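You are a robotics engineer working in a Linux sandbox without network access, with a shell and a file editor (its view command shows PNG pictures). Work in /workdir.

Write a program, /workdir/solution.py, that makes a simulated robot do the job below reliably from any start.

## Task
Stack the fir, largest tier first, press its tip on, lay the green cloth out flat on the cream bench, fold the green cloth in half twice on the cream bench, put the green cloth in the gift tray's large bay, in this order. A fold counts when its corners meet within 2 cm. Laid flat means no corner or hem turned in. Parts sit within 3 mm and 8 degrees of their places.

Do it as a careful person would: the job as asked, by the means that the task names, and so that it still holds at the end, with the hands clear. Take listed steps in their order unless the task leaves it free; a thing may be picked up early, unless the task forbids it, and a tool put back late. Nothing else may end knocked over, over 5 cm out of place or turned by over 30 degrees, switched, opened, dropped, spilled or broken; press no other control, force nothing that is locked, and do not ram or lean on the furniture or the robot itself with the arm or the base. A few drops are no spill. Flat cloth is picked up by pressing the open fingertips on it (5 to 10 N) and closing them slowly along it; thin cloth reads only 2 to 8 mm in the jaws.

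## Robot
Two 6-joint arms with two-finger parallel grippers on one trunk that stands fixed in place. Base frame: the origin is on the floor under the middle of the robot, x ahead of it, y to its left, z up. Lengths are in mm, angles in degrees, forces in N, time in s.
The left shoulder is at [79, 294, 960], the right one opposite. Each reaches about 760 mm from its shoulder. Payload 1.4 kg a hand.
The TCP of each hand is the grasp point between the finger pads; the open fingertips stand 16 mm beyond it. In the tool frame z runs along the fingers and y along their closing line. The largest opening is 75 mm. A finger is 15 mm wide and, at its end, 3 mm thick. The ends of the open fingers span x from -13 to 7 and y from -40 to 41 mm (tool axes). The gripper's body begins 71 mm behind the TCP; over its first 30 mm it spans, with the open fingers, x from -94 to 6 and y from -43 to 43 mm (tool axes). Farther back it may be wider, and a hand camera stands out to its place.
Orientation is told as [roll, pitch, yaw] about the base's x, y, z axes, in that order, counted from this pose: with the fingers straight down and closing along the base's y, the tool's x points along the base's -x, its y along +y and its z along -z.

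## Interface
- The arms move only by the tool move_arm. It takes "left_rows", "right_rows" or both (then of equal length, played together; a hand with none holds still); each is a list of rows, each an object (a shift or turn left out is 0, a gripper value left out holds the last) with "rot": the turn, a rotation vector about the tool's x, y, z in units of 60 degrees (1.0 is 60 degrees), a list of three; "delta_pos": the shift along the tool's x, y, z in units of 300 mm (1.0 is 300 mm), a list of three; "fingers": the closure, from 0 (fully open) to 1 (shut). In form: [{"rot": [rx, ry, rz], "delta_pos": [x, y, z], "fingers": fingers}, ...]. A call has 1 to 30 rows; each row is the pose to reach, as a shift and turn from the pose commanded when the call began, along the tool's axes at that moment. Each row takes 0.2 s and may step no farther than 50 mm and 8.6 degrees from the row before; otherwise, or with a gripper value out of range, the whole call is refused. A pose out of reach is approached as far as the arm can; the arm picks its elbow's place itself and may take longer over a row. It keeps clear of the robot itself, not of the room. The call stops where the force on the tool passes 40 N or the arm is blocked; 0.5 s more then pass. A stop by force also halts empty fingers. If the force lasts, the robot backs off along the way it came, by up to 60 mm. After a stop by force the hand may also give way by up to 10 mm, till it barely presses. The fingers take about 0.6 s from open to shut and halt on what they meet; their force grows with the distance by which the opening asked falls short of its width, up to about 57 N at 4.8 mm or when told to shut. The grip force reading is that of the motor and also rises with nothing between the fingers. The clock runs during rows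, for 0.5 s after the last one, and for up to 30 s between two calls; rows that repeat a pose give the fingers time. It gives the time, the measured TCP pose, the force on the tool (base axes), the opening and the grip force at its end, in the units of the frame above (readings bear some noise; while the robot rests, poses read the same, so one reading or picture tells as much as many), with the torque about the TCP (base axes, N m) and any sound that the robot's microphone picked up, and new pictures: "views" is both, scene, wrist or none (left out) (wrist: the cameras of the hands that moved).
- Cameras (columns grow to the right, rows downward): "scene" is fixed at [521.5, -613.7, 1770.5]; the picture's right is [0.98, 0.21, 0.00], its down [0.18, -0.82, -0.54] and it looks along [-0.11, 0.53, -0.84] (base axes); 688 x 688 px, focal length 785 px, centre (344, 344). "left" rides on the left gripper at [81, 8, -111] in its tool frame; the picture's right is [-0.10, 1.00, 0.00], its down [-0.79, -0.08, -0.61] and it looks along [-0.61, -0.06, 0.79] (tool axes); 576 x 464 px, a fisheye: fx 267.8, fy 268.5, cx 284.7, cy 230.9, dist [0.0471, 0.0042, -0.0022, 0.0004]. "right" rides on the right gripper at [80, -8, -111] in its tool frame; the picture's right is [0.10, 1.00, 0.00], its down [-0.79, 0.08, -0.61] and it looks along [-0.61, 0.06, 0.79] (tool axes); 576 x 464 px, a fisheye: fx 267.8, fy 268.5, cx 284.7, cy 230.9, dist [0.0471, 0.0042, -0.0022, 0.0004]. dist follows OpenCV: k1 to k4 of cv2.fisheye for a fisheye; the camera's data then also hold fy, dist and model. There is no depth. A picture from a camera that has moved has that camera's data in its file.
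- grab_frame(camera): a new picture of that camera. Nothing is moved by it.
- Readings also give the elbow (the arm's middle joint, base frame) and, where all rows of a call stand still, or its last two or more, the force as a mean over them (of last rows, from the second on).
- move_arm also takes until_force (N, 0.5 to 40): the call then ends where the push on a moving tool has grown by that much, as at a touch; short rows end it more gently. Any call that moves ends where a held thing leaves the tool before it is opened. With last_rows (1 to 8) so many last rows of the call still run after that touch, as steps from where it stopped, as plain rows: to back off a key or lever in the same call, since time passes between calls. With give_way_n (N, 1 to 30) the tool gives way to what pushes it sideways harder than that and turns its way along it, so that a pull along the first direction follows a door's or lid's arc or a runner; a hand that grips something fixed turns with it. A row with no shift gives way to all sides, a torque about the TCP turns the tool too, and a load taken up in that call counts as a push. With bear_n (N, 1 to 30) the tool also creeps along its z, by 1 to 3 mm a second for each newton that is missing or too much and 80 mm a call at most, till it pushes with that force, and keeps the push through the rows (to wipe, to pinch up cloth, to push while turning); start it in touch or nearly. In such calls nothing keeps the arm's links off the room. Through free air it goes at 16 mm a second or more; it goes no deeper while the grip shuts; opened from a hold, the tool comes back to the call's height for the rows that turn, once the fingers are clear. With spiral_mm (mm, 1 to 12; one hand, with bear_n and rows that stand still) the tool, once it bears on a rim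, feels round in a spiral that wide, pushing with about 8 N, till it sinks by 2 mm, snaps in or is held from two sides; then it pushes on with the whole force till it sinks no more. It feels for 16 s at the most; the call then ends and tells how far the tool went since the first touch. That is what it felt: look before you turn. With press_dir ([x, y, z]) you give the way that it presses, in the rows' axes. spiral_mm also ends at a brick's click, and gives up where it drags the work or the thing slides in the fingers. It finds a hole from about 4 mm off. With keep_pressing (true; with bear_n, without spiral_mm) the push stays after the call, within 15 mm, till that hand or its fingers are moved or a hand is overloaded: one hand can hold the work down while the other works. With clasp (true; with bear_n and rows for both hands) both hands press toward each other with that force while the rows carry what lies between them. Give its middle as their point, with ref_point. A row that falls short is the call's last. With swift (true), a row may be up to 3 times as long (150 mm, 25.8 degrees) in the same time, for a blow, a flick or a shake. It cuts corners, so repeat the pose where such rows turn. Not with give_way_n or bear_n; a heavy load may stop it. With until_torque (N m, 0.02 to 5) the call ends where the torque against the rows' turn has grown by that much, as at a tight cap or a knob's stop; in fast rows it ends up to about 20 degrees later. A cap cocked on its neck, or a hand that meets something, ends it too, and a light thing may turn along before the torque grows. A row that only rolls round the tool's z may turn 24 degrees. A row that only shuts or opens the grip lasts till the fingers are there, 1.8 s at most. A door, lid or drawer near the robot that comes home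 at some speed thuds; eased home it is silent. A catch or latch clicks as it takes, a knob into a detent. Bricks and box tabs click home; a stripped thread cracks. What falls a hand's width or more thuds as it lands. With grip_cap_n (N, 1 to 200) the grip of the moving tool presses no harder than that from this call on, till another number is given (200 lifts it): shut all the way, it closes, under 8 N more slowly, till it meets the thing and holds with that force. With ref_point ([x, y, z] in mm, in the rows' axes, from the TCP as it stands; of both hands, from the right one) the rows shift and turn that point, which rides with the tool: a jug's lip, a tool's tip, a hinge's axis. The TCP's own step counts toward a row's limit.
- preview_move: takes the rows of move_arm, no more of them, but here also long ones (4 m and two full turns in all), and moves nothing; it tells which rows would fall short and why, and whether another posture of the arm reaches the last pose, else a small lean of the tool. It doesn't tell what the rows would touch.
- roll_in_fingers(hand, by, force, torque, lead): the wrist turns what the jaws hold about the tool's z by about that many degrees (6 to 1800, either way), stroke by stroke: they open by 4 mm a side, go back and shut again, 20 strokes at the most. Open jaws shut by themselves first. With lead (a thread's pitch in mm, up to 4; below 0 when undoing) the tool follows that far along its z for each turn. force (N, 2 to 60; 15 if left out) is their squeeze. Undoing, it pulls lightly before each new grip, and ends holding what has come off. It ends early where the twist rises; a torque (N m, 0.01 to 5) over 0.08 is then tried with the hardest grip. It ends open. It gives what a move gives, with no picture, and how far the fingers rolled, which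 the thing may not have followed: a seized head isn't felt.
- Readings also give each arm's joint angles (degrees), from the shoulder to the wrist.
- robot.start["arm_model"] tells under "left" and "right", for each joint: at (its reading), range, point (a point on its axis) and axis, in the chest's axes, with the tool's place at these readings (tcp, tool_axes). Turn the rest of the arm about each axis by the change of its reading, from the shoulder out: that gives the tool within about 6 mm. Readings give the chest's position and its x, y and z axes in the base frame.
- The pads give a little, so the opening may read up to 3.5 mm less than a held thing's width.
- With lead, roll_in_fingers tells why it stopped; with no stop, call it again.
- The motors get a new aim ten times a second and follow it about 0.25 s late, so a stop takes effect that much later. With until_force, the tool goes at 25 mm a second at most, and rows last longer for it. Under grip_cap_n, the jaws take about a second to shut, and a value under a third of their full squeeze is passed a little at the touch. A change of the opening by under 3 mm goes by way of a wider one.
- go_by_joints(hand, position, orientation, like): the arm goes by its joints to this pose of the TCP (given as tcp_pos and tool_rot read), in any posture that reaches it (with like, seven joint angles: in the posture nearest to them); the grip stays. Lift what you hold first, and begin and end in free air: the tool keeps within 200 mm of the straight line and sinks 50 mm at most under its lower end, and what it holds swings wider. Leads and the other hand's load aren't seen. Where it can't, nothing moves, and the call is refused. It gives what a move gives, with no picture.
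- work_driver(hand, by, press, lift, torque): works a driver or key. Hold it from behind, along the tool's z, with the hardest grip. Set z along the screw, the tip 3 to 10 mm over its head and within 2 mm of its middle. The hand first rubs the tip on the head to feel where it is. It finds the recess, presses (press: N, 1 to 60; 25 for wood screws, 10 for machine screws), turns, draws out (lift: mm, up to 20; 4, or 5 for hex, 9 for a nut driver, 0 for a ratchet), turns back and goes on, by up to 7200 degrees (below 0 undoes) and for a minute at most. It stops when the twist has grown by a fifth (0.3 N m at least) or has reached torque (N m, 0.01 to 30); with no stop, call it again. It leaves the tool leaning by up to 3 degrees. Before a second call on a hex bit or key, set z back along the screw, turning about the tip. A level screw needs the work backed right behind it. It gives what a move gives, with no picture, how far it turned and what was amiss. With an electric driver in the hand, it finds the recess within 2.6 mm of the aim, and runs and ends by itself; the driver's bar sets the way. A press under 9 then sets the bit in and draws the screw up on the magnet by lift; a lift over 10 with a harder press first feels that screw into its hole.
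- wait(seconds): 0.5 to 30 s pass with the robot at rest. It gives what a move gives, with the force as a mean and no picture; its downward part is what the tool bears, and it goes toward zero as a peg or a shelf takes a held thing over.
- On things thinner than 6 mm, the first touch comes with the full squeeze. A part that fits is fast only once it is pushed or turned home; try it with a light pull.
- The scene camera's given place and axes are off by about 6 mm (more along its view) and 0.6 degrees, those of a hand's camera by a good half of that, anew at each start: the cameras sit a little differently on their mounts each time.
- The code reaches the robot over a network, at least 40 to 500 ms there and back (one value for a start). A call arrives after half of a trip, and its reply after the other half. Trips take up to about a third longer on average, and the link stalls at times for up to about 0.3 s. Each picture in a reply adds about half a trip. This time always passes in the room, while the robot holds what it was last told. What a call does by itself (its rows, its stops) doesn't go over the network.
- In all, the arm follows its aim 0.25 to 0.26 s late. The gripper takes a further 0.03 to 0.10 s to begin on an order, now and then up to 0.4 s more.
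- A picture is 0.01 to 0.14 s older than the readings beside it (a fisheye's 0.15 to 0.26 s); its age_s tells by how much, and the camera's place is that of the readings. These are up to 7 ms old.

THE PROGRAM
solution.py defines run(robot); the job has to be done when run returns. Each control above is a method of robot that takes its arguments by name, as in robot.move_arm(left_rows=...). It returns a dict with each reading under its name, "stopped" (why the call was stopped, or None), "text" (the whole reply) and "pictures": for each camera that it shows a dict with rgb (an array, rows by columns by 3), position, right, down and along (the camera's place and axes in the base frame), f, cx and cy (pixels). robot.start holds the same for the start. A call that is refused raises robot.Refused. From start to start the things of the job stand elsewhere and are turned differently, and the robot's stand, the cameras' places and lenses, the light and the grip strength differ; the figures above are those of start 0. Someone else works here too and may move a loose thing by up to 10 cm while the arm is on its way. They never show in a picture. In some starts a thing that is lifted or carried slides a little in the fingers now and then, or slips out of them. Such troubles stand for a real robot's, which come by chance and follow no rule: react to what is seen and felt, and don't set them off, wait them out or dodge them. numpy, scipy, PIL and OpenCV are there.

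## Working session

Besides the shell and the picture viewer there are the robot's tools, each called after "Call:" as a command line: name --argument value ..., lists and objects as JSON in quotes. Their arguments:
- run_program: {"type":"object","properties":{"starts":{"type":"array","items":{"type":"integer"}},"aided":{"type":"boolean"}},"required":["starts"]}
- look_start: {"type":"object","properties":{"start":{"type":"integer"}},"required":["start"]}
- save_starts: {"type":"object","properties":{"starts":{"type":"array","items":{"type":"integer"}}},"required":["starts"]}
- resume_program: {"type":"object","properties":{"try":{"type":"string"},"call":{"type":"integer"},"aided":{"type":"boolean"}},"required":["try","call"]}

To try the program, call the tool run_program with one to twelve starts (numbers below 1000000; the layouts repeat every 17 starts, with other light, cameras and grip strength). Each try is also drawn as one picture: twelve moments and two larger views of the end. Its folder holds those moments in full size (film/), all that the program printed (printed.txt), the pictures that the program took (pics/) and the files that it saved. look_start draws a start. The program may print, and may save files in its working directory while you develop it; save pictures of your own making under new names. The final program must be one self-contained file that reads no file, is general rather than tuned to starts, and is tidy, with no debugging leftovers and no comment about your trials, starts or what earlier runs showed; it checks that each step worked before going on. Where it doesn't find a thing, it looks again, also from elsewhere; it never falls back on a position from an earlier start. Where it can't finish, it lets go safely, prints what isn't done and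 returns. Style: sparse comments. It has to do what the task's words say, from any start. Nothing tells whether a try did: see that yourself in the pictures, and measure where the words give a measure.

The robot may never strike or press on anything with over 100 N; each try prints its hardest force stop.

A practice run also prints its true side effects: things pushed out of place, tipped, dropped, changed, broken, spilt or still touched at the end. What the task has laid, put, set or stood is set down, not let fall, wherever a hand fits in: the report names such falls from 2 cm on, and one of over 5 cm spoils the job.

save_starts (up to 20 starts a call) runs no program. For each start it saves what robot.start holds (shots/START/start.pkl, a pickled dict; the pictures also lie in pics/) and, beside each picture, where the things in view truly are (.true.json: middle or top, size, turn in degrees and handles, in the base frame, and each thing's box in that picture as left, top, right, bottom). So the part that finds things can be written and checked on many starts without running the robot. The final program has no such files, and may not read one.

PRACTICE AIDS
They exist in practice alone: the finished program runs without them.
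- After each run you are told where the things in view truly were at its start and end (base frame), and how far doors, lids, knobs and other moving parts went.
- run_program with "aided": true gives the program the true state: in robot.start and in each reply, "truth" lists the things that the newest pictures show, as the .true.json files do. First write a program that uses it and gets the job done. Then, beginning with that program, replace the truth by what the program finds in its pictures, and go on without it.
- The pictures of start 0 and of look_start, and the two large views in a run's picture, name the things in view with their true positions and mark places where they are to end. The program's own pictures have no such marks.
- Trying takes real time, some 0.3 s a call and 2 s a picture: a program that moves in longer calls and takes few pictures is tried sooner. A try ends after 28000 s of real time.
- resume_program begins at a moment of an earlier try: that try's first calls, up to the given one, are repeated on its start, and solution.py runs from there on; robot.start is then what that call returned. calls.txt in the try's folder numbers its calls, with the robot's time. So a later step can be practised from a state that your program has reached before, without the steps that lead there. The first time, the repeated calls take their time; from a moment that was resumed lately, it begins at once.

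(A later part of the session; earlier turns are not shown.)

```bash
cd /workdir; cat src/b_vision.py src/f_shape.py
```

```text
# ------------------------------------------------------------------ vision

class View:
    """A picture with its camera."""

    def __init__(self, picture):
        self.rgb = np.asarray(picture['rgb'], np.float32)
        self.t = np.array(picture['position'], float)
        self.R = np.array([picture[k] for k in ('right', 'down', 'along')], float).T
        self.f = np.array([picture['f'], picture.get('fy', picture['f'])])
        self.c = np.array([picture['cx'], picture['cy']])
        self.lens = picture.get('dist') if picture.get('model') == 'fisheye' else None
        soft = cv2.GaussianBlur(self.rgb, (0, 0), 0.7)
        self.red, self.grey = 2 * soft[..., 0] - soft[..., 1], soft.mean(2)
        tint = (soft[..., 1] + 1) / (soft[..., 0] + 1)
        pale = (self.grey >= np.percentile(self.grey, 70)) & (np.abs(tint - 0.98) < 0.09)
        balanced = soft[..., 0] * (np.median(tint[pale]) if pale.any() else 1)
        self.green = (soft[..., 1] - balanced) / (soft[..., 1] + balanced + 20)
        self.blind = np.ones(self.grey.shape, bool)
        self.blind[2:-2, 2:-2] = False
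        if self.lens is not None:
            v, u = np.indices(self.grey.shape)
            self.blind |= np.hypot(u - self.c[0], v - self.c[1]) > 1.07 * self.f[0]

    def posed(self, t, R):
        view = copy.copy(self)
        view.t, view.R = t, R
        return view

    def moved(self, twist, pivot):
        R = turn(twist[3:6])
        return self.posed(pivot + twist[:3] + R @ (self.t - pivot), R @ self.R)

    def bend(self, angle):
        return angle * (1 + sum(k * angle ** (2 * i + 2) for i, k in enumerate(self.lens)))

    def project(self, points):
        q = (np.asarray(points, float) - self.t) @ self.R
        if self.lens is None:
            return self.c + self.f * q[..., :2] / np.maximum(q[..., 2:], 1)
        angle = np.minimum(np.arctan2(norm(q[..., :2]), q[..., 2]), 1.6)
        return self.c + self.f * unit(q[..., :2]) * self.bend(angle)[..., None]

    def rays(self, pixels):
        q = (np.asarray(pixels, float) - self.c) / self.f
        if self.lens is not None:
            angles = np.linspace(0, 1.5, 300)
            q = unit(q) * np.tan(np.interp(norm(q), self.bend(angles), angles))[..., None]
        return unit(at(q, 1.0)) @ self.R.T

    def cast(self, pixels, z):
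        rays = self.rays(pixels)
        return (self.t + rays * ((z - self.t[2]) / np.minimum(rays[..., 2:], -1e-3)))[..., :2]

    def sample(self, image, points):
        return pick(image, self.project(points))

    def normals(self, points, inward):
        """Picture normals of level edges, toward the side that inward names."""
        pixels = self.project(points)
        n = perp(unit(self.project(points + at(perp(inward), 0.0)) - pixels))
        return n * np.sign(((self.project(points + at(inward, 0.0)) - pixels) * n).sum(1))[:, None]


def pick(image, pixels):
    where = [pixels[..., 1], pixels[..., 0]]
    if image.dtype == bool:
        return map_coordinates(image.view(np.uint8), where, order=0, mode='nearest') > 0
    return map_coordinates(image, where, order=1, mode='nearest')


def grid(low, high, step):
    return np.stack(np.meshgrid(*(np.arange(a, b, step) for a, b in zip(low, high)), indexing='ij'), -1)


def scan_edges(image, blind, pixels, normals, reach, contrast):
    """Rising edges along each normal: their offsets and their weights from 0 to 1."""
    s = np.arange(-np.ceil(reach) - 2, np.ceil(reach) + 2.1, 0.5)
    line = pixels[:, None] + s[:, None] * normals[:, None]
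    profile = sum(pick(image, line + k * perp(normals)[:, None]) for k in (-1, 0, 1)) / 3
    hidden = pick(blind, line)
    rise = profile[:, 4:] - profile[:, :-4]
    a, b, c = rise[:, :-2], rise[:, 1:-1], rise[:, 2:]
    peak = (b >= a) & (b > c) & (b > contrast / 3) & ~hidden[:, :-6] & ~hidden[:, 6:]
    offsets = s[3:-3] + 0.25 * np.clip((a - c) / np.minimum(a - 2 * b + c, -1e-9), -1, 1)
    return offsets, peak * np.minimum(b / contrast, 1)


def fit_edges(image, blind, draw, cov, contrast, noise=1.0):
    """Fit a model's outline to a picture, starting from zero parameters with covariance cov.

    draw(x) gives the outline's pixels and its normals toward the brighter side.
    Returns x, the information that the picture gave, and which points were matched.
    """
    def linearise(x):
        pixels, normals = draw(x)
        steps = [((draw(x + e)[0] - pixels) * normals).sum(1) for e in np.eye(len(x)) * 0.05]
        return pixels, normals, np.array(steps).T / 0.05

    rng = np.random.default_rng(0)
    prior = np.linalg.inv(cov)
    x, spread = np.zeros(len(cov)), 1.5 * cov
    for _ in range(12):
        pixels, normals, J = linearise(x)
        shown = ~pick(blind, pixels)
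        if shown.sum() < 4:
            return x, np.zeros_like(cov), np.zeros(len(pixels), bool)
        width = np.median(np.sqrt(((J @ spread) * J).sum(1))[shown])
        if width < 0.8:
            break
        offsets, weights = scan_edges(image, blind, pixels, normals, min(4 * width + 3, 80), contrast)
        blur = max(2.0, 0.8 * width)
        score = cv2.GaussianBlur(weights, (2 * int(3 * blur) + 1, 1), blur) * blur * 2.5
        score = np.pad(np.minimum(score, 1), ((0, 0), (1, 1)))
        tries = rng.multivariate_normal(np.zeros(len(x)), spread, 1500)
        index = np.clip(np.rint(2 * tries @ J.T).astype(int) + score.shape[1] // 2, 0, score.shape[1] - 1)
        merit = score[np.arange(len(J)), index].sum(1) - 0.15 * (((x + tries) @ prior) * (x + tries)).sum(1)
        best = tries[np.argsort(merit)[-60:]]
        x, spread = x + best.mean(0), 0.9 * np.atleast_2d(np.cov(best.T)) + 0.12 * spread
    for reach in (3.0, 2.0, 1.5, 1.2):
        pixels, normals, J = linearise(x)
        offsets, weights = scan_edges(image, blind, pixels, normals, 1.5 * reach, contrast)
        weights = weights * np.exp(-(offsets / reach) ** 2)
        rows, nearest = np.arange(len(J)), weights.argmax(1)
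        offset, weight = offsets[rows, nearest], weights[rows, nearest]
        info = J.T @ (J * weight[:, None]) / noise ** 2
        x = x + np.linalg.solve(info + prior, J.T @ (weight * offset) / noise ** 2 - prior @ x)
    return x, info, weight > 0.2


def tray_walls(step):
    """Points on the middle of the tray's walls and divider, with their normals."""
    points, normals = sides(box(TRAY_SIZE - 6), step, 10)
    x = BAY_CENTRE[0] - BAY_SIZE / 2 - 3
    divider = along([x, -BAY_SIZE / 2], [x, BAY_SIZE / 2], step, 8)
    return np.vstack([points, divider]), np.vstack([normals, np.tile([1.0, 0.0], (len(divider), 1))])


def room_edges(bench, tray, eye):
    """The bench's edges and those of the tray's rim that face the eye (given in the tray's frame)."""
    points, inward = sides(box(BENCH_SIZE), 16, 10)
    walls, normals = tray_walls(10)
    normals = normals * np.where(((walls - eye) * normals).sum(1) > 0, 1, -1)[:, None]
    return (np.vstack([at(place(bench, points), BENCH_Z), at(place(tray, walls - 3 * normals), TRAY_RIM_Z)]),
            np.vstack([place([0, 0, bench[2]], inward), place([0, 0, tray[2]], normals)]))


def search_outline(view, points, bright, z, yaws):
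    """The planar frame at which an outline, brighter toward its normals, fits best."""
    step, low = 2.0, np.array([0.0, -800.0])
    room = at(grid(low, [1100, 800], step), z)
    plan = cv2.GaussianBlur(np.log(view.sample(view.grey, room) + 15), (0, 0), 0.8)
    slope = np.stack(np.gradient(plan), -1) * ~view.sample(view.blind, room)[..., None]
    slope = (slope / (norm(slope)[..., None] + 0.04)).astype(np.float32)
    found = []
    for yaw in yaws:
        cells = np.rint(place([0, 0, yaw], points) / step).astype(int)
        corner = cells.min(0)
        pattern = np.zeros((*(cells.max(0) - corner + 1), 2), np.float32)
        pattern[tuple((cells - corner).T)] = place([0, 0, yaw], bright)
        _, score, _, spot = cv2.minMaxLoc(cv2.matchTemplate(slope, pattern, cv2.TM_CCORR))
        found.append((score, *(low + (np.array(spot[::-1]) - corner) * step), yaw))
    return np.array(max(found)[1:])


def search_tray(view):
    walls, normals = tray_walls(3)
    return search_outline(view, np.vstack([walls - 3 * normals, walls + 3 * normals]),
                          np.vstack([normals, -normals]), TRAY_RIM_Z, np.arange(-30, 30.1, 1.5))


def find_room(view):
    """The scene camera's corrected pose and the frames of the bench and the tray, or None."""
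    points, inward = sides(box(BENCH_SIZE), 4, 10)
    bench = search_outline(view, np.vstack([points + k * inward for k in range(-8, 9, 2)]),
                           np.tile(inward, (9, 1)), BENCH_Z, np.arange(-10, 10.1, 1.0))
    tray = search_tray(view)
    eye = local(tray, view.t)

    def draw(x):
        trial = view.moved(x, view.t)
        edge, bright = room_edges(bench + x[6:9], tray + x[9:], eye)
        return trial.project(edge), trial.normals(edge, bright)

    cov = np.diag(np.square([7, 7, 7, 0.5, 0.5, 0.5, 12, 12, 0.6, 12, 12, 0.8]))
    cov[:3, :3] += 15 ** 2 * np.outer(view.R[:, 2], view.R[:, 2])
    # The searches have already put both middles on the right pixels.
    def middles(x):
        return view.moved(x, view.t).project([at(bench + x[6:9], BENCH_Z), at(tray + x[9:], TRAY_RIM_Z)]).ravel()
    J = np.array([middles(e) - middles(0 * e) for e in np.eye(12)]).T / np.array([[5], [5], [1.5], [1.5]])
    cov = np.linalg.inv(np.linalg.inv(cov) + J.T @ J)
    x, _, matched = fit_edges(view.grey, view.blind, draw, cov, 25)
    if matched[-len(tray_walls(10)[0]):].mean() < 0.4 or matched.mean() < 0.4:
        return None
    return view.moved(x, view.t), bench + x[6:9], tray + x[9:]


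# ------------------------------------------------------- the cloth's shape

CLOTH_SIZE = np.array([372.0, 298.0])
HELD_WIDTH = 0.6


def find_outline(view, bench, z=BENCH_Z + 1):
    """The largest green patch on the bench as counter-clockwise points 2 mm apart, or None."""
    low = -BENCH_SIZE / 2 - 10
    cells = at(place(bench, grid(low, -low, 1.0)), z)
    green = cv2.GaussianBlur(view.sample(view.green, cells), (0, 0), 1.0)
    if (green > 0.07).sum() < 8000:
        return None
    mask = np.uint8(green > 0.4 * np.median(green[green > 0.07]))
    mask = cv2.morphologyEx(cv2.morphologyEx(mask, cv2.MORPH_OPEN, np.ones((3, 3))), cv2.MORPH_CLOSE, np.ones((9, 9)))
    contour = max(cv2.findContours(mask, cv2.RETR_EXTERNAL, cv2.CHAIN_APPROX_NONE)[0], key=cv2.contourArea)
    points = gaussian_filter1d(contour[:, 0, ::-1] + low, 1.5, axis=0, mode='wrap')
    length = np.cumsum(norm(points - np.roll(points, 1, 0)))
    points = np.column_stack([np.interp(np.arange(length[0], length[-1], 2), length, c) for c in points.T])
    return place(bench, points) if area(points) > 8000 else None


def area(polygon):
    return cv2.contourArea(np.float32(polygon))


def centroid(polygon):
    moments = cv2.moments(np.float32(polygon))
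    return np.array([moments['m10'], moments['m01']]) / moments['m00']


def depth_in(polygon, point):
    return cv2.pointPolygonTest(np.float32(polygon), tuple(map(float, point)), True)


def outward_normals(outline):
    return -perp(unit(np.roll(outline, -4, 0) - np.roll(outline, 4, 0)))


def fit_sheet(outline, shown, size, expected=None):
    """Corners of the sheet of this size whose hems run along most of the outline; the first side is size[0] long."""
    normals, middle = outward_normals(outline) * shown[:, None], centroid(outline)
    angles, offsets = np.arange(0, 360, 2), np.arange(-120, 121, 2.0)
    facing = heading(angles) @ normals.T > np.cos(np.radians(17))
    reach = heading(angles) @ (outline - middle).T
    shift = heading(angles[:90]) @ (np.zeros(2) if expected is None else expected[:2] - middle)
    bands = []
    for width in size:
        votes = np.array([np.exp(-((r[f, None] - width / 2 - offsets) / 9) ** 2).sum(0) for r, f in zip(reach, facing)])
        votes = np.sqrt(votes[:90] + 10) + np.sqrt(votes[90:, ::-1] + 10)
        votes -= np.minimum(np.abs(offsets - shift[:, None]) * (0.01 if expected is None else 0.08), 3.5)
        bands.append((votes.max(1), offsets[votes.argmax(1)]))
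    skew = wrap(angles[:90, None] - angles[:90] - 90, 180)
    merit = bands[0][0][:, None] + bands[1][0] - (skew / 5) ** 2
    if expected is not None:
        merit -= 3 * (np.abs(wrap(angles[:90, None] - expected[2], 180)) > 45)
    i, j = np.unravel_index(merit.argmax(), merit.shape)
    sign = np.sign(perp(heading(angles[i])) @ heading(angles[j]))
    axes = np.array([heading(angles[i]), sign * heading(angles[j])])
    corners = middle + np.linalg.solve(axes, (box(size) + [bands[0][1][i], sign * bands[1][1][j]]).T).T
    return np.array([hem_crossing(outline, normals, *np.roll(corners, 1 - k, 0)[:3]) for k in range(4)])


def hem_crossing(outline, normals, before, corner, after):
    """Where the two hems would meet, judged from their stretches nearest to the corner."""
    rows, values = [], []
    for end, side in ((before, 1), (after, -1)):
        u = unit(end - corner)
        n = side * perp(u)
        s, d = (outline - corner) @ u, (outline - corner) @ n
        usable = (normals @ n > 0.94) & (np.abs(d) < 20) & (s > 0) & (s < norm(end - corner))
        A, line = np.column_stack([np.ones(len(s)), s / 100]), np.zeros(2)
        for spread in (15, 8, 5, 4):
            weights = usable * np.exp(-s / 60) / (1 + ((d - A @ line) / spread) ** 4)
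            line = np.linalg.solve(A.T @ (A * weights[:, None]) + np.diag([0.01, 0.3]), A.T @ (weights * d))
        rows.append(n - u * line[1] / 100)
        values.append(line[0])
    return corner + np.linalg.solve(rows, values)


class Flap:
    """A corner that is missing from the outline, taken to be turned in over a straight crease."""

    def __init__(self, sheet, k):
        self.corner = sheet.corners[k]
        self.inward = unit(unit(sheet.corners[k - 1] - self.corner) + unit(sheet.corners[k - 3] - self.corner))
        normals = heading(bearing(-self.inward) + np.arange(-45, 46, 3))
        depths = self.corner @ normals.T - (sheet.inner @ normals.T).max(0)
        self.depth, self.normal = depths.max(), normals[depths.argmax()]


class Sheet:
    """The cloth as it lies: its outline, and the corners that it would have if it lay flat."""

    def __init__(self, outline, shown, size, expected=None):
        self.outline, self.shown, self.size = outline, shown, size
        self.corners = fit_sheet(outline, shown, size, expected)
        c = self.corners
        self.frame = np.array([*c.mean(0), bearing(c[1] + c[2] - c[0] - c[3])])
        self.measured = norm(c - np.roll(c, -1, 0)).reshape(2, 2).mean(0)
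        self.inner = np.array([p for p in outline if depth_in(c, p) > -12] + [self.frame[:2]])
        self.flaps = sorted((Flap(self, k) for k in range(4)), key=lambda flap: -flap.depth)

    def facing(self, yaw):
        """The frame and the size, turned by quarter turns to point nearest to a yaw, and the corners in that order."""
        turns = int(round(wrap(yaw - self.frame[2]) / 90))
        frame = np.array([*self.frame[:2], yaw + wrap(self.frame[2] - yaw, 90)])
        return frame, np.roll(self.size, turns), np.roll(self.corners, -turns, 0)

    def spots(self, margin, step):
        """Points on the cloth, at least so far from its outline."""
        points = grid(self.outline.min(0), self.outline.max(0), step).reshape(-1, 2)
        return points[[depth_in(self.outline[::3], point) > margin for point in points]]

    def shows_in(self, view):
        """Whether a hand's view has the outline where it was."""
        normals = outward_normals(self.outline)
        inside, outside = (at(self.outline + k * normals, BENCH_Z + 2) for k in (-9, 9))
        blind = view.blind | view.gripper
        shown = self.shown & ~view.sample(blind, inside) & ~view.sample(blind, outside) & (norm(self.outline - view.t[:2]) < 240)
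        right = (view.sample(view.green, inside) > 0.04) & (view.sample(view.green, outside) < 0.06)
        say('   shows', shown.sum(), round(right[shown].mean(), 2))  #dev
        return (right & shown).sum() >= 0.3 * shown.sum()
```

```bash
cd /workdir; cat src/g_strokes.py; cat dev/build.sh dev/xlib.py dev/devtail.py
```

```text
# ------------------------------------------------------ hands on the cloth

HOVER = 40.0


def touch_pose(xy, height, R):
    """The pose whose fingertips are at a height over a point of the bench."""
    corner = lowest_corner(R) * (abs(R[2, 0]) > 0.05)
    return at(xy, BENCH_Z + height) - corner * [0.6, 0.6, 1], R


def pinch_stances(twists):
    return [(attitude(yaw + twist, lean), 0.1 * abs(lean) + 0.15 * abs(twist))
            for yaw in (90, 270) for twist in twists for lean in range(-30, 41, 5)]


# A stance is a rotation, counted from a station's bearing, and its cost.
SHUT_STANCES = [(attitude(yaw, lean) @ turn([0, 0, spin]), 0.1 * lean) for yaw in range(0, 360, 20)
                for lean in (10, 20, 30, 40) for spin in (0, 90, 180, 270)]
PINCH_STANCES = pinch_stances([0])
LOOSE_STANCES = pinch_stances([-30, -15, 0, 15, 30])
TILTS = at(grid([-84, -84], [85, 85], 4).reshape(-1, 2), 0.0)


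class Stroke:
    """One hand's part in a move: stations (x, y, height, bearing) and the stances that would do at them."""

    def __init__(self, stations, gap, stances):
        self.stations, self.gap, self.stances = np.array(stations, float), gap, stances
        self.hand = self.stance = None

    def moved(self, old, new):
        stroke = copy.copy(self)
        stroke.stations = np.column_stack([place(new, local(old, self.stations)), self.stations[:, 2:] + [0, new[2] - old[2]]])
        return stroke

    def then(self, other):
        return Stroke(np.vstack([self.stations, other.stations]), self.gap, self.stances)

    def pose(self, k, rise=0.0):
        x, y, height, angle = self.stations[k]
        return touch_pose([x, y], height + rise, turn([0, 0, angle]) @ self.stance)

    def merits(self, hand):
        turns, costs = map(np.array, zip(*self.stances))
        spare = np.full(len(turns), 15.0)
        for x, y, height, angle in np.vstack([self.stations, self.stations + [0, 0, 45, 0]]):
            spare = np.minimum(spare, slack(hand.side, at([x, y], BENCH_Z + height), turn([0, 0, angle]) @ turns))
            if spare.max() < 4:
                break
        return np.where(spare >= 4, 0.5 * spare - costs, -np.inf)

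    def choices(self, cell, hand):
        """The best ways for a hand to do it, as (merit, stroke, the arm's spheres at each station)."""
        merits, found = self.merits(hand), []
        for i in np.argsort(-merits)[:min(70, np.isfinite(merits).sum())]:
            stroke = copy.copy(self)
            stroke.hand, stroke.stance = hand, self.stances[i][0]
            poses = [stroke.pose(k) for k in range(len(self.stations))]
            room = min(cell.clearance(hand, *pose, self.gap, alone=True) for pose in poses)
            if room > 10:
                found.append((merits[i] + 0.2 * min(room, 25), stroke, [arm_balls(hand.side, *pose, self.gap) for pose in poses]))
        return found

    def in_reach(self):
        return all(self.hand.reaches(*self.pose(k, rise)) for k in range(len(self.stations)) for rise in (0, 40))


def cast_strokes(cell, strokes, count=1):
    """The best few ways to give one or two strokes to the hands, as (merit, strokes with hand and stance)."""
    options, best = [], []
    for hands in (cell.hands, cell.hands[::-1]):
        if all(np.isfinite(stroke.merits(hand)).any() for stroke, hand in zip(strokes, hands)):
            options += itertools.product(*(stroke.choices(cell, hand) for stroke, hand in zip(strokes, hands)))
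    for option in sorted(options, key=lambda option: -sum(choice[0] for choice in option)):
        merits, cast, balls = zip(*option)
        if len(best) == count and sum(merits) <= best[-1][0]:
            break
        room = min(ball_gap(*pair) for pair in zip(*balls)) if len(cast) > 1 else 30
        if room > 14 and all(stroke.in_reach() for stroke in cast):
            best = sorted(best + [(sum(merits) - 0.3 * max(30 - room, 0), cast)], key=lambda entry: -entry[0])[:count]
    return best


def tilted_way(hand, poses):
    """The poses, each tilted as far as the arm needs to reach it."""
    turns = Rotation.from_rotvec(TILTS, degrees=True).as_matrix()
    spare = np.array([slack(hand.side, p, turns @ R) for p, R in (hand.as_read(*pose) for pose in poses)])
    wanted = np.minimum(np.arange(len(poses)) + 1, 4.5)
    tilts = np.zeros((len(poses), 3))
    for _ in range(3):
        tilts[1:-1] = gaussian_filter1d(tilts, 0.8, axis=0, mode='nearest')[1:-1]
        tilts = TILTS[(np.minimum(spare, wanted[:, None]) - 0.05 * cdist(tilts, TILTS)).argmax(1)]
    return [(p, turn(tilt) @ R) for (p, R), tilt in zip(poses, tilts)]


def ways_margin(cell, ways):
    """The least room or joint slack on ways that the hands go together."""
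    margins = []
    for poses in zip(*ways.values()):
        for hand, pose in zip(ways, poses):
            margins += [slack(hand.side, *hand.as_read(*pose)), cell.clearance(hand, *pose, 20, alone=True) - 8]
        if len(ways) > 1:
            margins.append(ball_gap(*(arm_balls(hand.side, *pose, 20) for hand, pose in zip(ways, poses))) - 12)
    say('   margins', np.reshape(margins, (-1, 3 * len(ways) - 1)).min(0), np.reshape(margins, (-1, 3 * len(ways) - 1)).argmin(0))  #dev
    return min(margins)


def stages(*frames):
    """Planar frames some 30 mm apart, through the given ones."""
    legs = [np.linspace(a, b, int(norm((b - a) * [1, 1, 3]) / 30) + 2)[1:] for a, b in zip(frames, frames[1:])]
    return np.vstack([frames[0], *legs])


def arc(start, end):
    """Planar frames that turn evenly about the one pole which takes the start to the end."""
    t, swing = np.linspace(0, 1, len(stages(start, end))), end[2] - start[2]
    chords = norm(end[:2] - start[:2]) * t * np.sinc(t * swing / 360) / np.sinc(swing / 360)
    return at(start[:2] + chords[:, None] * heading(bearing(end - start) + (t - 1) * swing / 2), start[2] + t * swing)


def carried(spots, frames):
    """The tracks of some spots that ride with the frames."""
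    return np.stack([place(frame, local(frames[0], spots)) for frame in frames], -2)


def strain(mass, tracks):
    """How far cloth that moves on some tracks would be ahead of the fingers or beside them, and so apt to bunch."""
    line = np.linspace(tracks[0], tracks[-1], 7)[:, None, :-1]
    steps = np.diff(mass, axis=1)
    front, aside = dot(mass[:, :-1] - line, unit(steps)), dot(mass[:, :-1] - line, perp(unit(steps)))
    return np.sqrt(np.average((np.maximum(front, -0.1 * front) + 0.6 * np.abs(aside)).min(0) ** 2, weights=norm(steps) + 1e-9))


def bite(yaw, slope, slant, spin=-90):
    """Jaws above and below a hem. They point along the yaw, downward by a slope and along the hem by a slant."""
    return attitude(yaw, 90 - slope) @ turn([0, 0, spin]) @ turn([0, -slant, 0])


def jaw_pose(tip, R, gap):
    """The pose and gap at which the lower fingertip is at a point."""
    return tip + gap / 2 * np.sign(R[2, 1]) * R[:, 1], R, gap


def finger_choices(cell, hand, track, swings, apart):
    """Ways for a shut hand's tip along a track, leaning to the side that apart names, as (merit, poses)."""
    tilts = TILTS[(norm(TILTS) < 56) & (TILTS % 8 == 0).all(1)]
    turns, found = Rotation.from_rotvec(tilts, degrees=True).as_matrix(), []
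    for yaw in range(-150, 181, 30):
        upright = [attitude(yaw + swing, 0) for swing in np.broadcast_to(swings, len(track))]
        spare = np.array([np.minimum(*(slack(hand.side, *hand.roughly(at(xy, BENCH_Z + z), turns @ R)) for z in (0, 40)))
                          for xy, R in zip(track, upright)])
        for splay in (0, 16, 32) if apart.any() else (0,):
            lean = wish = splay * np.cross(UP, at(apart, 0.0))
            for _ in range(2):
                best = (np.minimum(spare, 9) - 0.1 * cdist(lean, tilts)).argmax(1)
                lean = gaussian_filter1d(tilts[best], 0.8, axis=0, mode='nearest')
            if spare[np.arange(len(track)), best].min() < 5:
                continue
            poses = [touch_pose(xy, 1.0, turn(tilt) @ R) for xy, tilt, R in zip(track, lean, upright)]
            room = min(cell.clearance(hand, *pose, 0, alone=True) for pose in poses)
            if room > 10:
                found.append((0.3 * min(room, 25) - 0.1 * norm(lean).max() - 0.1 * norm(lean - wish).max() - 0.005 * abs(yaw), poses))
    return found


def swept(hand, way):
    """The arm's spheres along a way and over its ends, where they are and where the robot's guard takes them to be."""
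    poses = way[::2] + way[-1:] + [(p + HOVER * UP, R) for p, R in (way[0], way[-1])]
    return [arm_balls(hand.side, *version, 0) for pose in poses for version in (pose, hand.roughly(*pose))]


def finger_ways(cell, tracks, swings=0.0):
    """Give one or two tracks on the bench to the shut hands. Returns their poses, or None."""
    options = []
    for hands in (cell.hands, cell.hands[::-1]):
        if (any(norm(track - SHOULDER[hand.side][:2]).max() > 650 for hand, track in zip(hands, tracks))
                or ((tracks[0] - tracks[-1])[:, 1] * np.sign(SHOULDER[hands[0].side][1])).min() < -10):
            continue
        choices = [[(merit, way, swept(hand, way)) for merit, way in finger_choices(cell, hand, track, swings, unit(track - other))]
                   for hand, track, other in zip(hands, tracks, tracks[::-1])]
        for option in itertools.product(*choices):
            merits, ways, balls = zip(*option)
            room = min(map(ball_gap, *balls)) if len(ways) > 1 else 50
            if room > 25:
                options.append((sum(merits) + 0.2 * min(room, 50), dict(zip(hands, ways))))
    for _, ways in sorted(options, key=lambda option: -option[0]):
        if all(slack(hand.side, *hand.as_read(*pose)) > 2 for hand, way in ways.items() for pose in way):
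            return ways
    return None


class Lift:
    """The hands pinch the cloth, hoist it till it hangs free, and lay it down trailing behind them.

    Its frames lie midway between the pinches and point along the trailing cloth. At the end the
    fingers lean back by tilt, open to release and draw out from the cloth by draw.
    """

    def __init__(self, grips, trail, goals, hang, tilt=0.0, release=40.0, draw=0.0, floor=0.0, over=40.0, level=True, low=8.0, taut=0.0):
        self.grips, self.goals, self.hang = grips, goals, hang
        self.frame = np.array([*np.mean([grip.stations[0, :2] for grip in grips], 0), trail])
        self.tilt, self.release, self.draw, self.floor, self.over, self.level = tilt, release, draw, floor, over, level
        self.low, self.taut = low, taut
        self.cast = self.goal = self.legs = None

    def plan(self, cell):
        """Choose a goal, hands and stances. Tells whether there are any that do."""
        for goal in self.goals:
            strokes = [grip.then(grip.moved(self.frame, goal)) if self.level else grip for grip in self.grips]
            for _, cast in cast_strokes(cell, strokes, 8):
                ways, ends = self.ways(cast, goal)
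                if ways_margin(cell, ways) > 0:
                    self.cast, self.goal = cast, goal
                    self.legs = [{hand: way[a:b] for hand, way in ways.items()} for a, b in zip(ends, ends[1:])]
                    say('plan', self.frame, goal, [(s.hand.side, Rotation.from_matrix(s.pose(0)[1] @ DOWN).as_euler('xyz', degrees=True), Rotation.from_matrix(ways[s.hand][ends[2] - 1][1] @ DOWN).as_euler('xyz', degrees=True)) for s in cast])  #dev
                    return True
        return False

    def ways(self, cast, goal):
        """The hands' poses, and where the hoisting, the laying and the leaving begin and end among them."""
        start, end, back = at(self.frame, 0.0), at(goal, self.floor), at(heading(goal[2]), 0.0)
        high = (self.hang + self.over) * UP
        top = end + (self.hang + 35) * back + high
        knots = [start, at(start + 0.35 * (top - start), 0.0) + high, top, end + (self.hang - 30) * back + (self.hang - 25) * UP,
                 end + self.low * UP, end - self.draw * back + 24 * UP, end - self.draw * back + 50 * UP]
        legs = [[start]] + [np.linspace(a, b, int(norm(b - a) / 30) + 2)[1:] for a, b in zip(knots, knots[1:])]
        ends = np.cumsum([len(leg) for leg in legs])[[0, 2, 4, 6]]
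        swing, ways = wrap(goal[2] - self.frame[2]), {}
        for stroke in cast:
            (p, R), poses = stroke.pose(0), []
            for k, middle in enumerate(np.vstack(legs), 1):
                about = turn(np.interp(k, [3, ends[1]], [0, swing]) * UP)
                tilt = turn(np.interp(k, ends[1:3], [0, self.tilt]) * np.cross(back, UP))
                poses.append((middle + about @ (p - start + np.interp(k, [2, 5], [0, self.taut / 2]) * at(unit(stroke.stations[0, :2] - start[:2]), 0.0)), tilt @ about @ R))
            ways[stroke.hand] = tilted_way(stroke.hand, poses)
        return ways, ends


#!/bin/bash
cd /workdir
if [ "$1" = final ]; then cat src/[a-z]_*.py | grep -v '#dev$' > solution.py
else cat src/[a-z]_*.py "$@" dev/devtail.py > solution.py; fi
python3 -m py_compile solution.py && wc -l solution.py; date
CAMS = {0: [521.5, -613.7, 1770.5], 1: [372.6, -1211.0, 1659.7], 2: [624.9, -1571.3, 1806.6], 3: [464.9, -1012.9, 1949.3], 4: [541.3, 654.4, 1662.6], 5: [495.0, 741.3, 1519.6], 6: [213.9, -777.4, 1666.1], 7: [552.3, 870.9, 1549.3], 8: [58.1, 837.9, 1484.3], 9: [291.2, -887.2, 1470.5], 10: [572.0, 682.7, 1718.8], 11: [458.2, -754.1, 1652.9], 12: [675.0, 655.3, 1686.7], 13: [506.8, 692.4, 1680.7], 14: [335.0, -895.3, 1414.1], 15: [661.9, -830.5, 1424.7], 16: [613.0, 672.9, 1626.8], 22: [85.1, -712.2, 1690.9], 39: [486.9, -1230.2, 1707.0], 56: [-91.2, -1307.6, 2136.5], 73: [-97.4, -837.8, 1449.9], 90: [569.4, -1301.0, 1577.3], 107: [-257.2, -1306.9, 2057.9], 124: [-84.1, -1197.5, 1610.6], 141: [-38.8, -874.2, 1444.6], 158: [-80.6, -831.1, 1473.8], 175: [273.8, -999.3, 1409.9], 192: [446.2, -939.5, 1515.1]}
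def start_no(robot):
    return min(CAMS, key=lambda s: norm(np.array(CAMS[s]) - robot.start['pictures']['scene']['position']))
def setup(robot, hands=('left', 'right')):
    cell = Cell(robot); cell.learn_room()
    g = robot.truth['gift tray']; tg = np.array([*g['centre'][:2], 0]); cell.W = lambda p: place(cell.tray, local(tg, p))
    cell.post = cell.W(np.array(tg[:2]) + [-115, 50])
    for h in hands: cell.warm_up(getattr(cell, h))
    return cell
def look(cell, tag, aside=True):
    if aside: view = cell.overlook(cell.bench_points())
    else:
        cell.reply = {'pictures': {}}; view = View(cell.picture('scene')).posed(cell.camera.t, cell.camera.R)
    t = cell.robot.truth['green cloth']; P = cell.W(t['own_corners'])
    say('LOOK', tag, np.round(at(P, np.array(t['own_corners'])[:, 2])).astype(int).tolist(), t['lies_open'], t['top_z']); stash(cell, tag, view, corners=P)
    return P
def on_cloth(xy, z, R):
    return at(xy, z + 1) - lowest_corner(R) * [0.6 * (abs(R[2, 0]) > 0.05)] * [1, 1, 0] - lowest_corner(R) * UP, R
def jaws(cell, hand, stations, prefer=0):
    best = -1e9, None
    for flip in (90, -90):
        for lean in range(-25, 41, 5):
            poses = [on_cloth(xy, z, attitude(b + flip, lean)) for xy, z, b in stations]
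            spare = min(slack(hand.side, *hand.as_read(*pose)) for pose in poses)
            room = min(cell.clearance(hand, *pose, 75, alone=True) for pose in poses)
            merit = 0.4 * min(spare, 12) + 5 * min(spare, 0) + min(room, 15) - 0.15 * abs(lean - prefer)
            if merit > best[0]: best = merit, [R for _, R in poses], flip, lean, spare, room
    say('jaws', hand.side, best[2:])
    return best[1]
def hover(cell, hand, xy, R, gap=75):
    cell.travel(hand, *on_cloth(xy, BENCH_Z + 55, R), gap, views='wrist')
    stash(cell, 'hover', cell.glance(hand))
def pinch(cell, spots, gap, force, rows=6, shift=None):
    cell.follow({h: [(*on_cloth(xy, BENCH_Z + 35, R), gap)] for h, (xy, R) in spots.items()})
    aims = cell.press({h: on_cloth(xy, BENCH_Z, R) for h, (xy, R) in spots.items()}, force)
    cell.follow({h: [(*h.pushing(p + (0 if shift is None else t * at(shift[h], 0.)), R, force), gap * (1 - t)) for t in np.linspace(0, 1, rows + 1)[1:]] for h, (p, R) in aims.items()}, rest=1)
    say('PINCH', [h.width for h in spots])
def wrist(cell, hand, tag):
    view = hand.eye(cell.picture(hand.side)); view.hand = hand.pose; stash(cell, tag, view)
VAR = dict(y0=20, drapes=4, turn=20, most=95, gap=50, taut=0, reach=50, arc=0.42, over=29, less=6, mid=90, open=16,
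           land=[(-25, 75, 130), (8, 45, 140), (0, 14, 145)], draw=[(0, 4), (20, 6), (42, 10), (50, 70)],
           corner=45, depth=42, lean=-8, side=0, end=0)
def snap(C, tag):
    cell = C.cell; cell.reply = {'pictures': {}}; view = View(cell.picture('scene')).posed(cell.camera.t, cell.camera.R)
    t = cell.robot.truth.get('green cloth'); say('SNAP', tag, t and np.int32(t['own_corners']).tolist())
    stash(cell, tag, view, raw=np.mean([h.pose[0] for h in cell.hands if h.gap < 1] or [cell.right.pose[0]], 0), half=max(C.size) * .5 + 90)
def seen(cloth, view, tag='look'):
    cell = cloth.cell; t = cell.robot.truth.get('green cloth'); S = cloth.sheet; kw = {}
    say('SHEET', S.frame, [round(f.depth) for f in S.flaps], np.round(norm(S.corners - np.roll(S.corners, -1, 0))), 'area', round(area(S.outline) / np.prod(S.size), 3))
    if t and 'gift tray' in cell.robot.truth:
        tg = np.array([*cell.robot.truth['gift tray']['centre'][:2], 0]); T = np.array(t['own_corners']); kw['corners'] = P = place(cell.tray, local(tg, T))
        say('TRUE', np.round(at(P, T[:, 2])).astype(int).tolist(), t['lies_open'], t['top_z'])
    if view.lens is not None: tag = 'close'
    stash(cell, tag, view, centre=S.frame[:2], polys=[S.corners], half=max(S.size) * 0.5 + 80, **kw)
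def peek(cloth, hand, tag):
    if VAR.get('peek'): wrist(cloth.cell, hand, tag)

import pickle, time, traceback
np.set_printoptions(precision=1, suppress=True, linewidth=250, legacy='1.25')
def say(*a):
    import re
    print(re.sub(r'\[ ', '[', re.sub(r'(?<=\S) +', ' ', ' '.join(map(str, a)))), file=open('say.txt', 'a'))
KNOWN = ('stopped', 'text', 'time_s', 'chest', 'truth', 'pictures', 'left_', 'right_', 'left joints', 'right joints')
def trace(cell, hand, n, options):
    r = cell.reply
    extra = {k: v for k, v in r.items() if not k.startswith(KNOWN)}
    say('  .', len(cell.robot.log) - 1, hand.side[0], 't', r['time_s'], 'n', n, hand.pose[0], 'e', hand.reading[0] - hand.aim[0], 'F', hand.force, 'w', hand.width, r['stopped'] or '', extra or '')
class Spy:
    def __init__(self, robot):
        self.robot, self.start, self.Refused = robot, robot.start, robot.Refused
        if 'scene' not in robot.start['pictures']: self.start = {**robot.start, **{k: v for k, v in robot.grab_frame(camera='scene').items() if k in ('pictures', 'truth')}}
        self.log = [('start', {}, robot.start)]; self.truth = {}; self.keep(self.start); self.stash = []
    def keep(self, r):
        for o in r.get('truth') or []: self.truth[o['name']] = o
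    def __getattr__(self, name):
        def call(**kw):
            r = getattr(self.robot, name)(**kw)
            self.log.append((name, kw, {**r, 'pictures': dict(r['pictures'])}))
            if r['pictures']: self.keep(r)
            return r
        return call
STEP = ['']
def step(name): STEP[0] = name; say('STEP', name)
def stash(cell, tag, view=None, **kw):
    cell.robot.stash.append(dict(tag=tag, step=STEP[0], call=len(cell.robot.log) - 1, bench=cell.bench, tray=cell.tray, **({} if view is None else dict(t=view.t, R=view.R, blind=np.packbits(view.blind), hand=getattr(view, 'hand', None))), **kw))
_run = globals().get('experiment') or run
def run(robot):
    spy = Spy(robot); t0 = time.process_time()
    try:
        _run(spy)
    except Exception:
        say(traceback.format_exc()); print(traceback.format_exc().strip().split("\n")[-1][-80:])
    finally:
        say('cpu', time.process_time() - t0)
        pickle.dump(spy.log, open('log.pkl', 'wb')); pickle.dump(spy.stash, open('stash.pkl', 'wb'))
```

```bash
cd /workdir; cat dev/rep.py dev/film.py dev/ed.py; ls; ls runs 2>/dev/null | tail -15; nproc
```

```text
# per look: lies_open, skew, corner mismatches; pinch widths in between
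from lib import *
import re
for d in sorted(glob.glob(f'/workdir/runs/{int(sys.argv[1]):03d}_*'),key=lambda d:int(d.split('start')[1].split('_')[0])):
    out=[]
    for l in open(d+'/say.txt'):
        if l.startswith('PINCH'): out.append('w'+l[7:-2].replace(', ','/'))
        if l.startswith('STEP') and l[5] not in 'rc': out.append('|'+l[5:-1])
        if l.startswith('NOTE'): out.append(l[5:-1])
        if l.startswith('shift'): out.append('S')
        if 'left the tool' in l: out.append('SLIP')
        elif 'stopped in row' in l: out.append('STOP'+l.split()[1])
        if l.startswith('   shows') and float(l.split()[-1])<.5: out.append('sh'+l.split()[-1])
        if l.startswith('TRUE'):
            P=np.array(eval(l[5:l.index(']]')+2]))[:,:2]; o=float(l.split()[-2])
            if o>.95: s=f'[{o} z{float(l.split()[-1])-740:.0f}]'
            elif .42<o<.58 and norm(P[0]-P[3])<70: s=f'[{norm(P[0]-P[3]):.0f},{norm(P[1]-P[2]):.0f}]'
            elif .42<o<.58 and norm(P[0]-P[1])<70: s=f'[{norm(P[0]-P[1]):.0f},{norm(P[3]-P[2]):.0f}]'
            elif o<=.42: s=f'<{cdist(P,P).max():.0f}>'
            else: s=f'[{o}]'
            if not out or out[-1]!=s: out.append(s)
    print(d.split('start')[1],' '.join(out)[:int((sys.argv[2:] or [330])[0])])
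from lib import *
# film.py size cols runs... [-t tags]
a=sys.argv[1:]; tags=None
if '-t' in a: tags=a[a.index('-t')+1].split(','); a=a[:a.index('-t')]
W=int(a[0]); ims=[]
for n in a[2:]:
    log=loadlog(n); k=0
    cnt={}
    for st in loadstash(n):
        cnt[st['tag']]=cnt.get(st['tag'],-1)+1; st['tag']+=str(cnt[st['tag']])
        if 't' not in st or (st['tag'][:5] in ('hover','sight') if tags is None else not any(t in (st['tag'],st['tag'].rstrip('0123456789'),st.get('step'),st.get('step','')+'.'+st['tag'].rstrip('0123456789')) for t in tags)): continue
        v=stview(log,st)
        if 'raw' in st:
            c=st['raw']*[1,1,.5]+[0,0,370]; q=v.project(c); h=st.get('half',280)*v.f[0]/norm(c-v.t)
            im=cv2.warpAffine(show(v,scale=1,gamma=.75),np.array([[W/2/h,0,W/2-q[0]*W/2/h],[0,W/2/h,W/2-q[1]*W/2/h]]),(W,W))
        elif v.lens is None or 'centre' in st:
            c=st['centre'] if 'centre' in st else np.mean(st['corners'],0); h=st.get('half',270)
            P=at(grid(c-h,c+h,2*h/W)[:W,:W],742.)[::-1,::-1]
            im=np.uint8(np.clip(1.2*np.stack([v.sample(v.rgb[...,j],P) for j in (2,1,0)],-1),0,255)).copy()
            px=lambda q: np.int32(W-1-(np.asarray(q)[...,:2]-c+h)[...,::-1]*W/2/h)
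            for nm,q in zip('ABCD',st.get('corners',[])): cv2.circle(im,tuple(px(q)),2,(0,0,255),-1); cv2.putText(im,nm,tuple(px(q)+3),0,.4,(0,0,255),1)
            for poly in st.get('polys',[]): cv2.polylines(im,[px(poly)],True,(255,0,255),1)
        else: im=cv2.resize(show(v,scale=1,crop=(130,70,440,380),gamma=.7),(W,W))
        cv2.putText(im,f"{n} {st['tag']}",(3,12),0,.4,(255,0,0),1); ims.append(im); k+=1
    if k>int(a[1])/2:
        while len(ims)%int(a[1]): ims.append(0*ims[0])
sheet(ims,int(a[1]))
def sub(f,a,b):
    f='/workdir/'+f; s=open(f).read(); assert s.count(a)==1,(f,a[:60],s.count(a)); open(f,'w').write(s.replace(a,b))
def between(f,a,b,new):
    f='/workdir/'+f; s=open(f).read(); assert s.count(a)==1,(f,a,s.count(a)); i=s.index(a); j=s.index(b,i) if b else len(s); open(f,'w').write(s[:i]+new+s[j:])
__pycache__
dev
pics
runs
shots
solution.py
src
start0
027_start12
028_start12
029_start12
030_start17
030_start18
030_start19
030_start20
030_start21
030_start22
030_start23
030_start24
030_start25
030_start27
030_start30
030_start32
2
```

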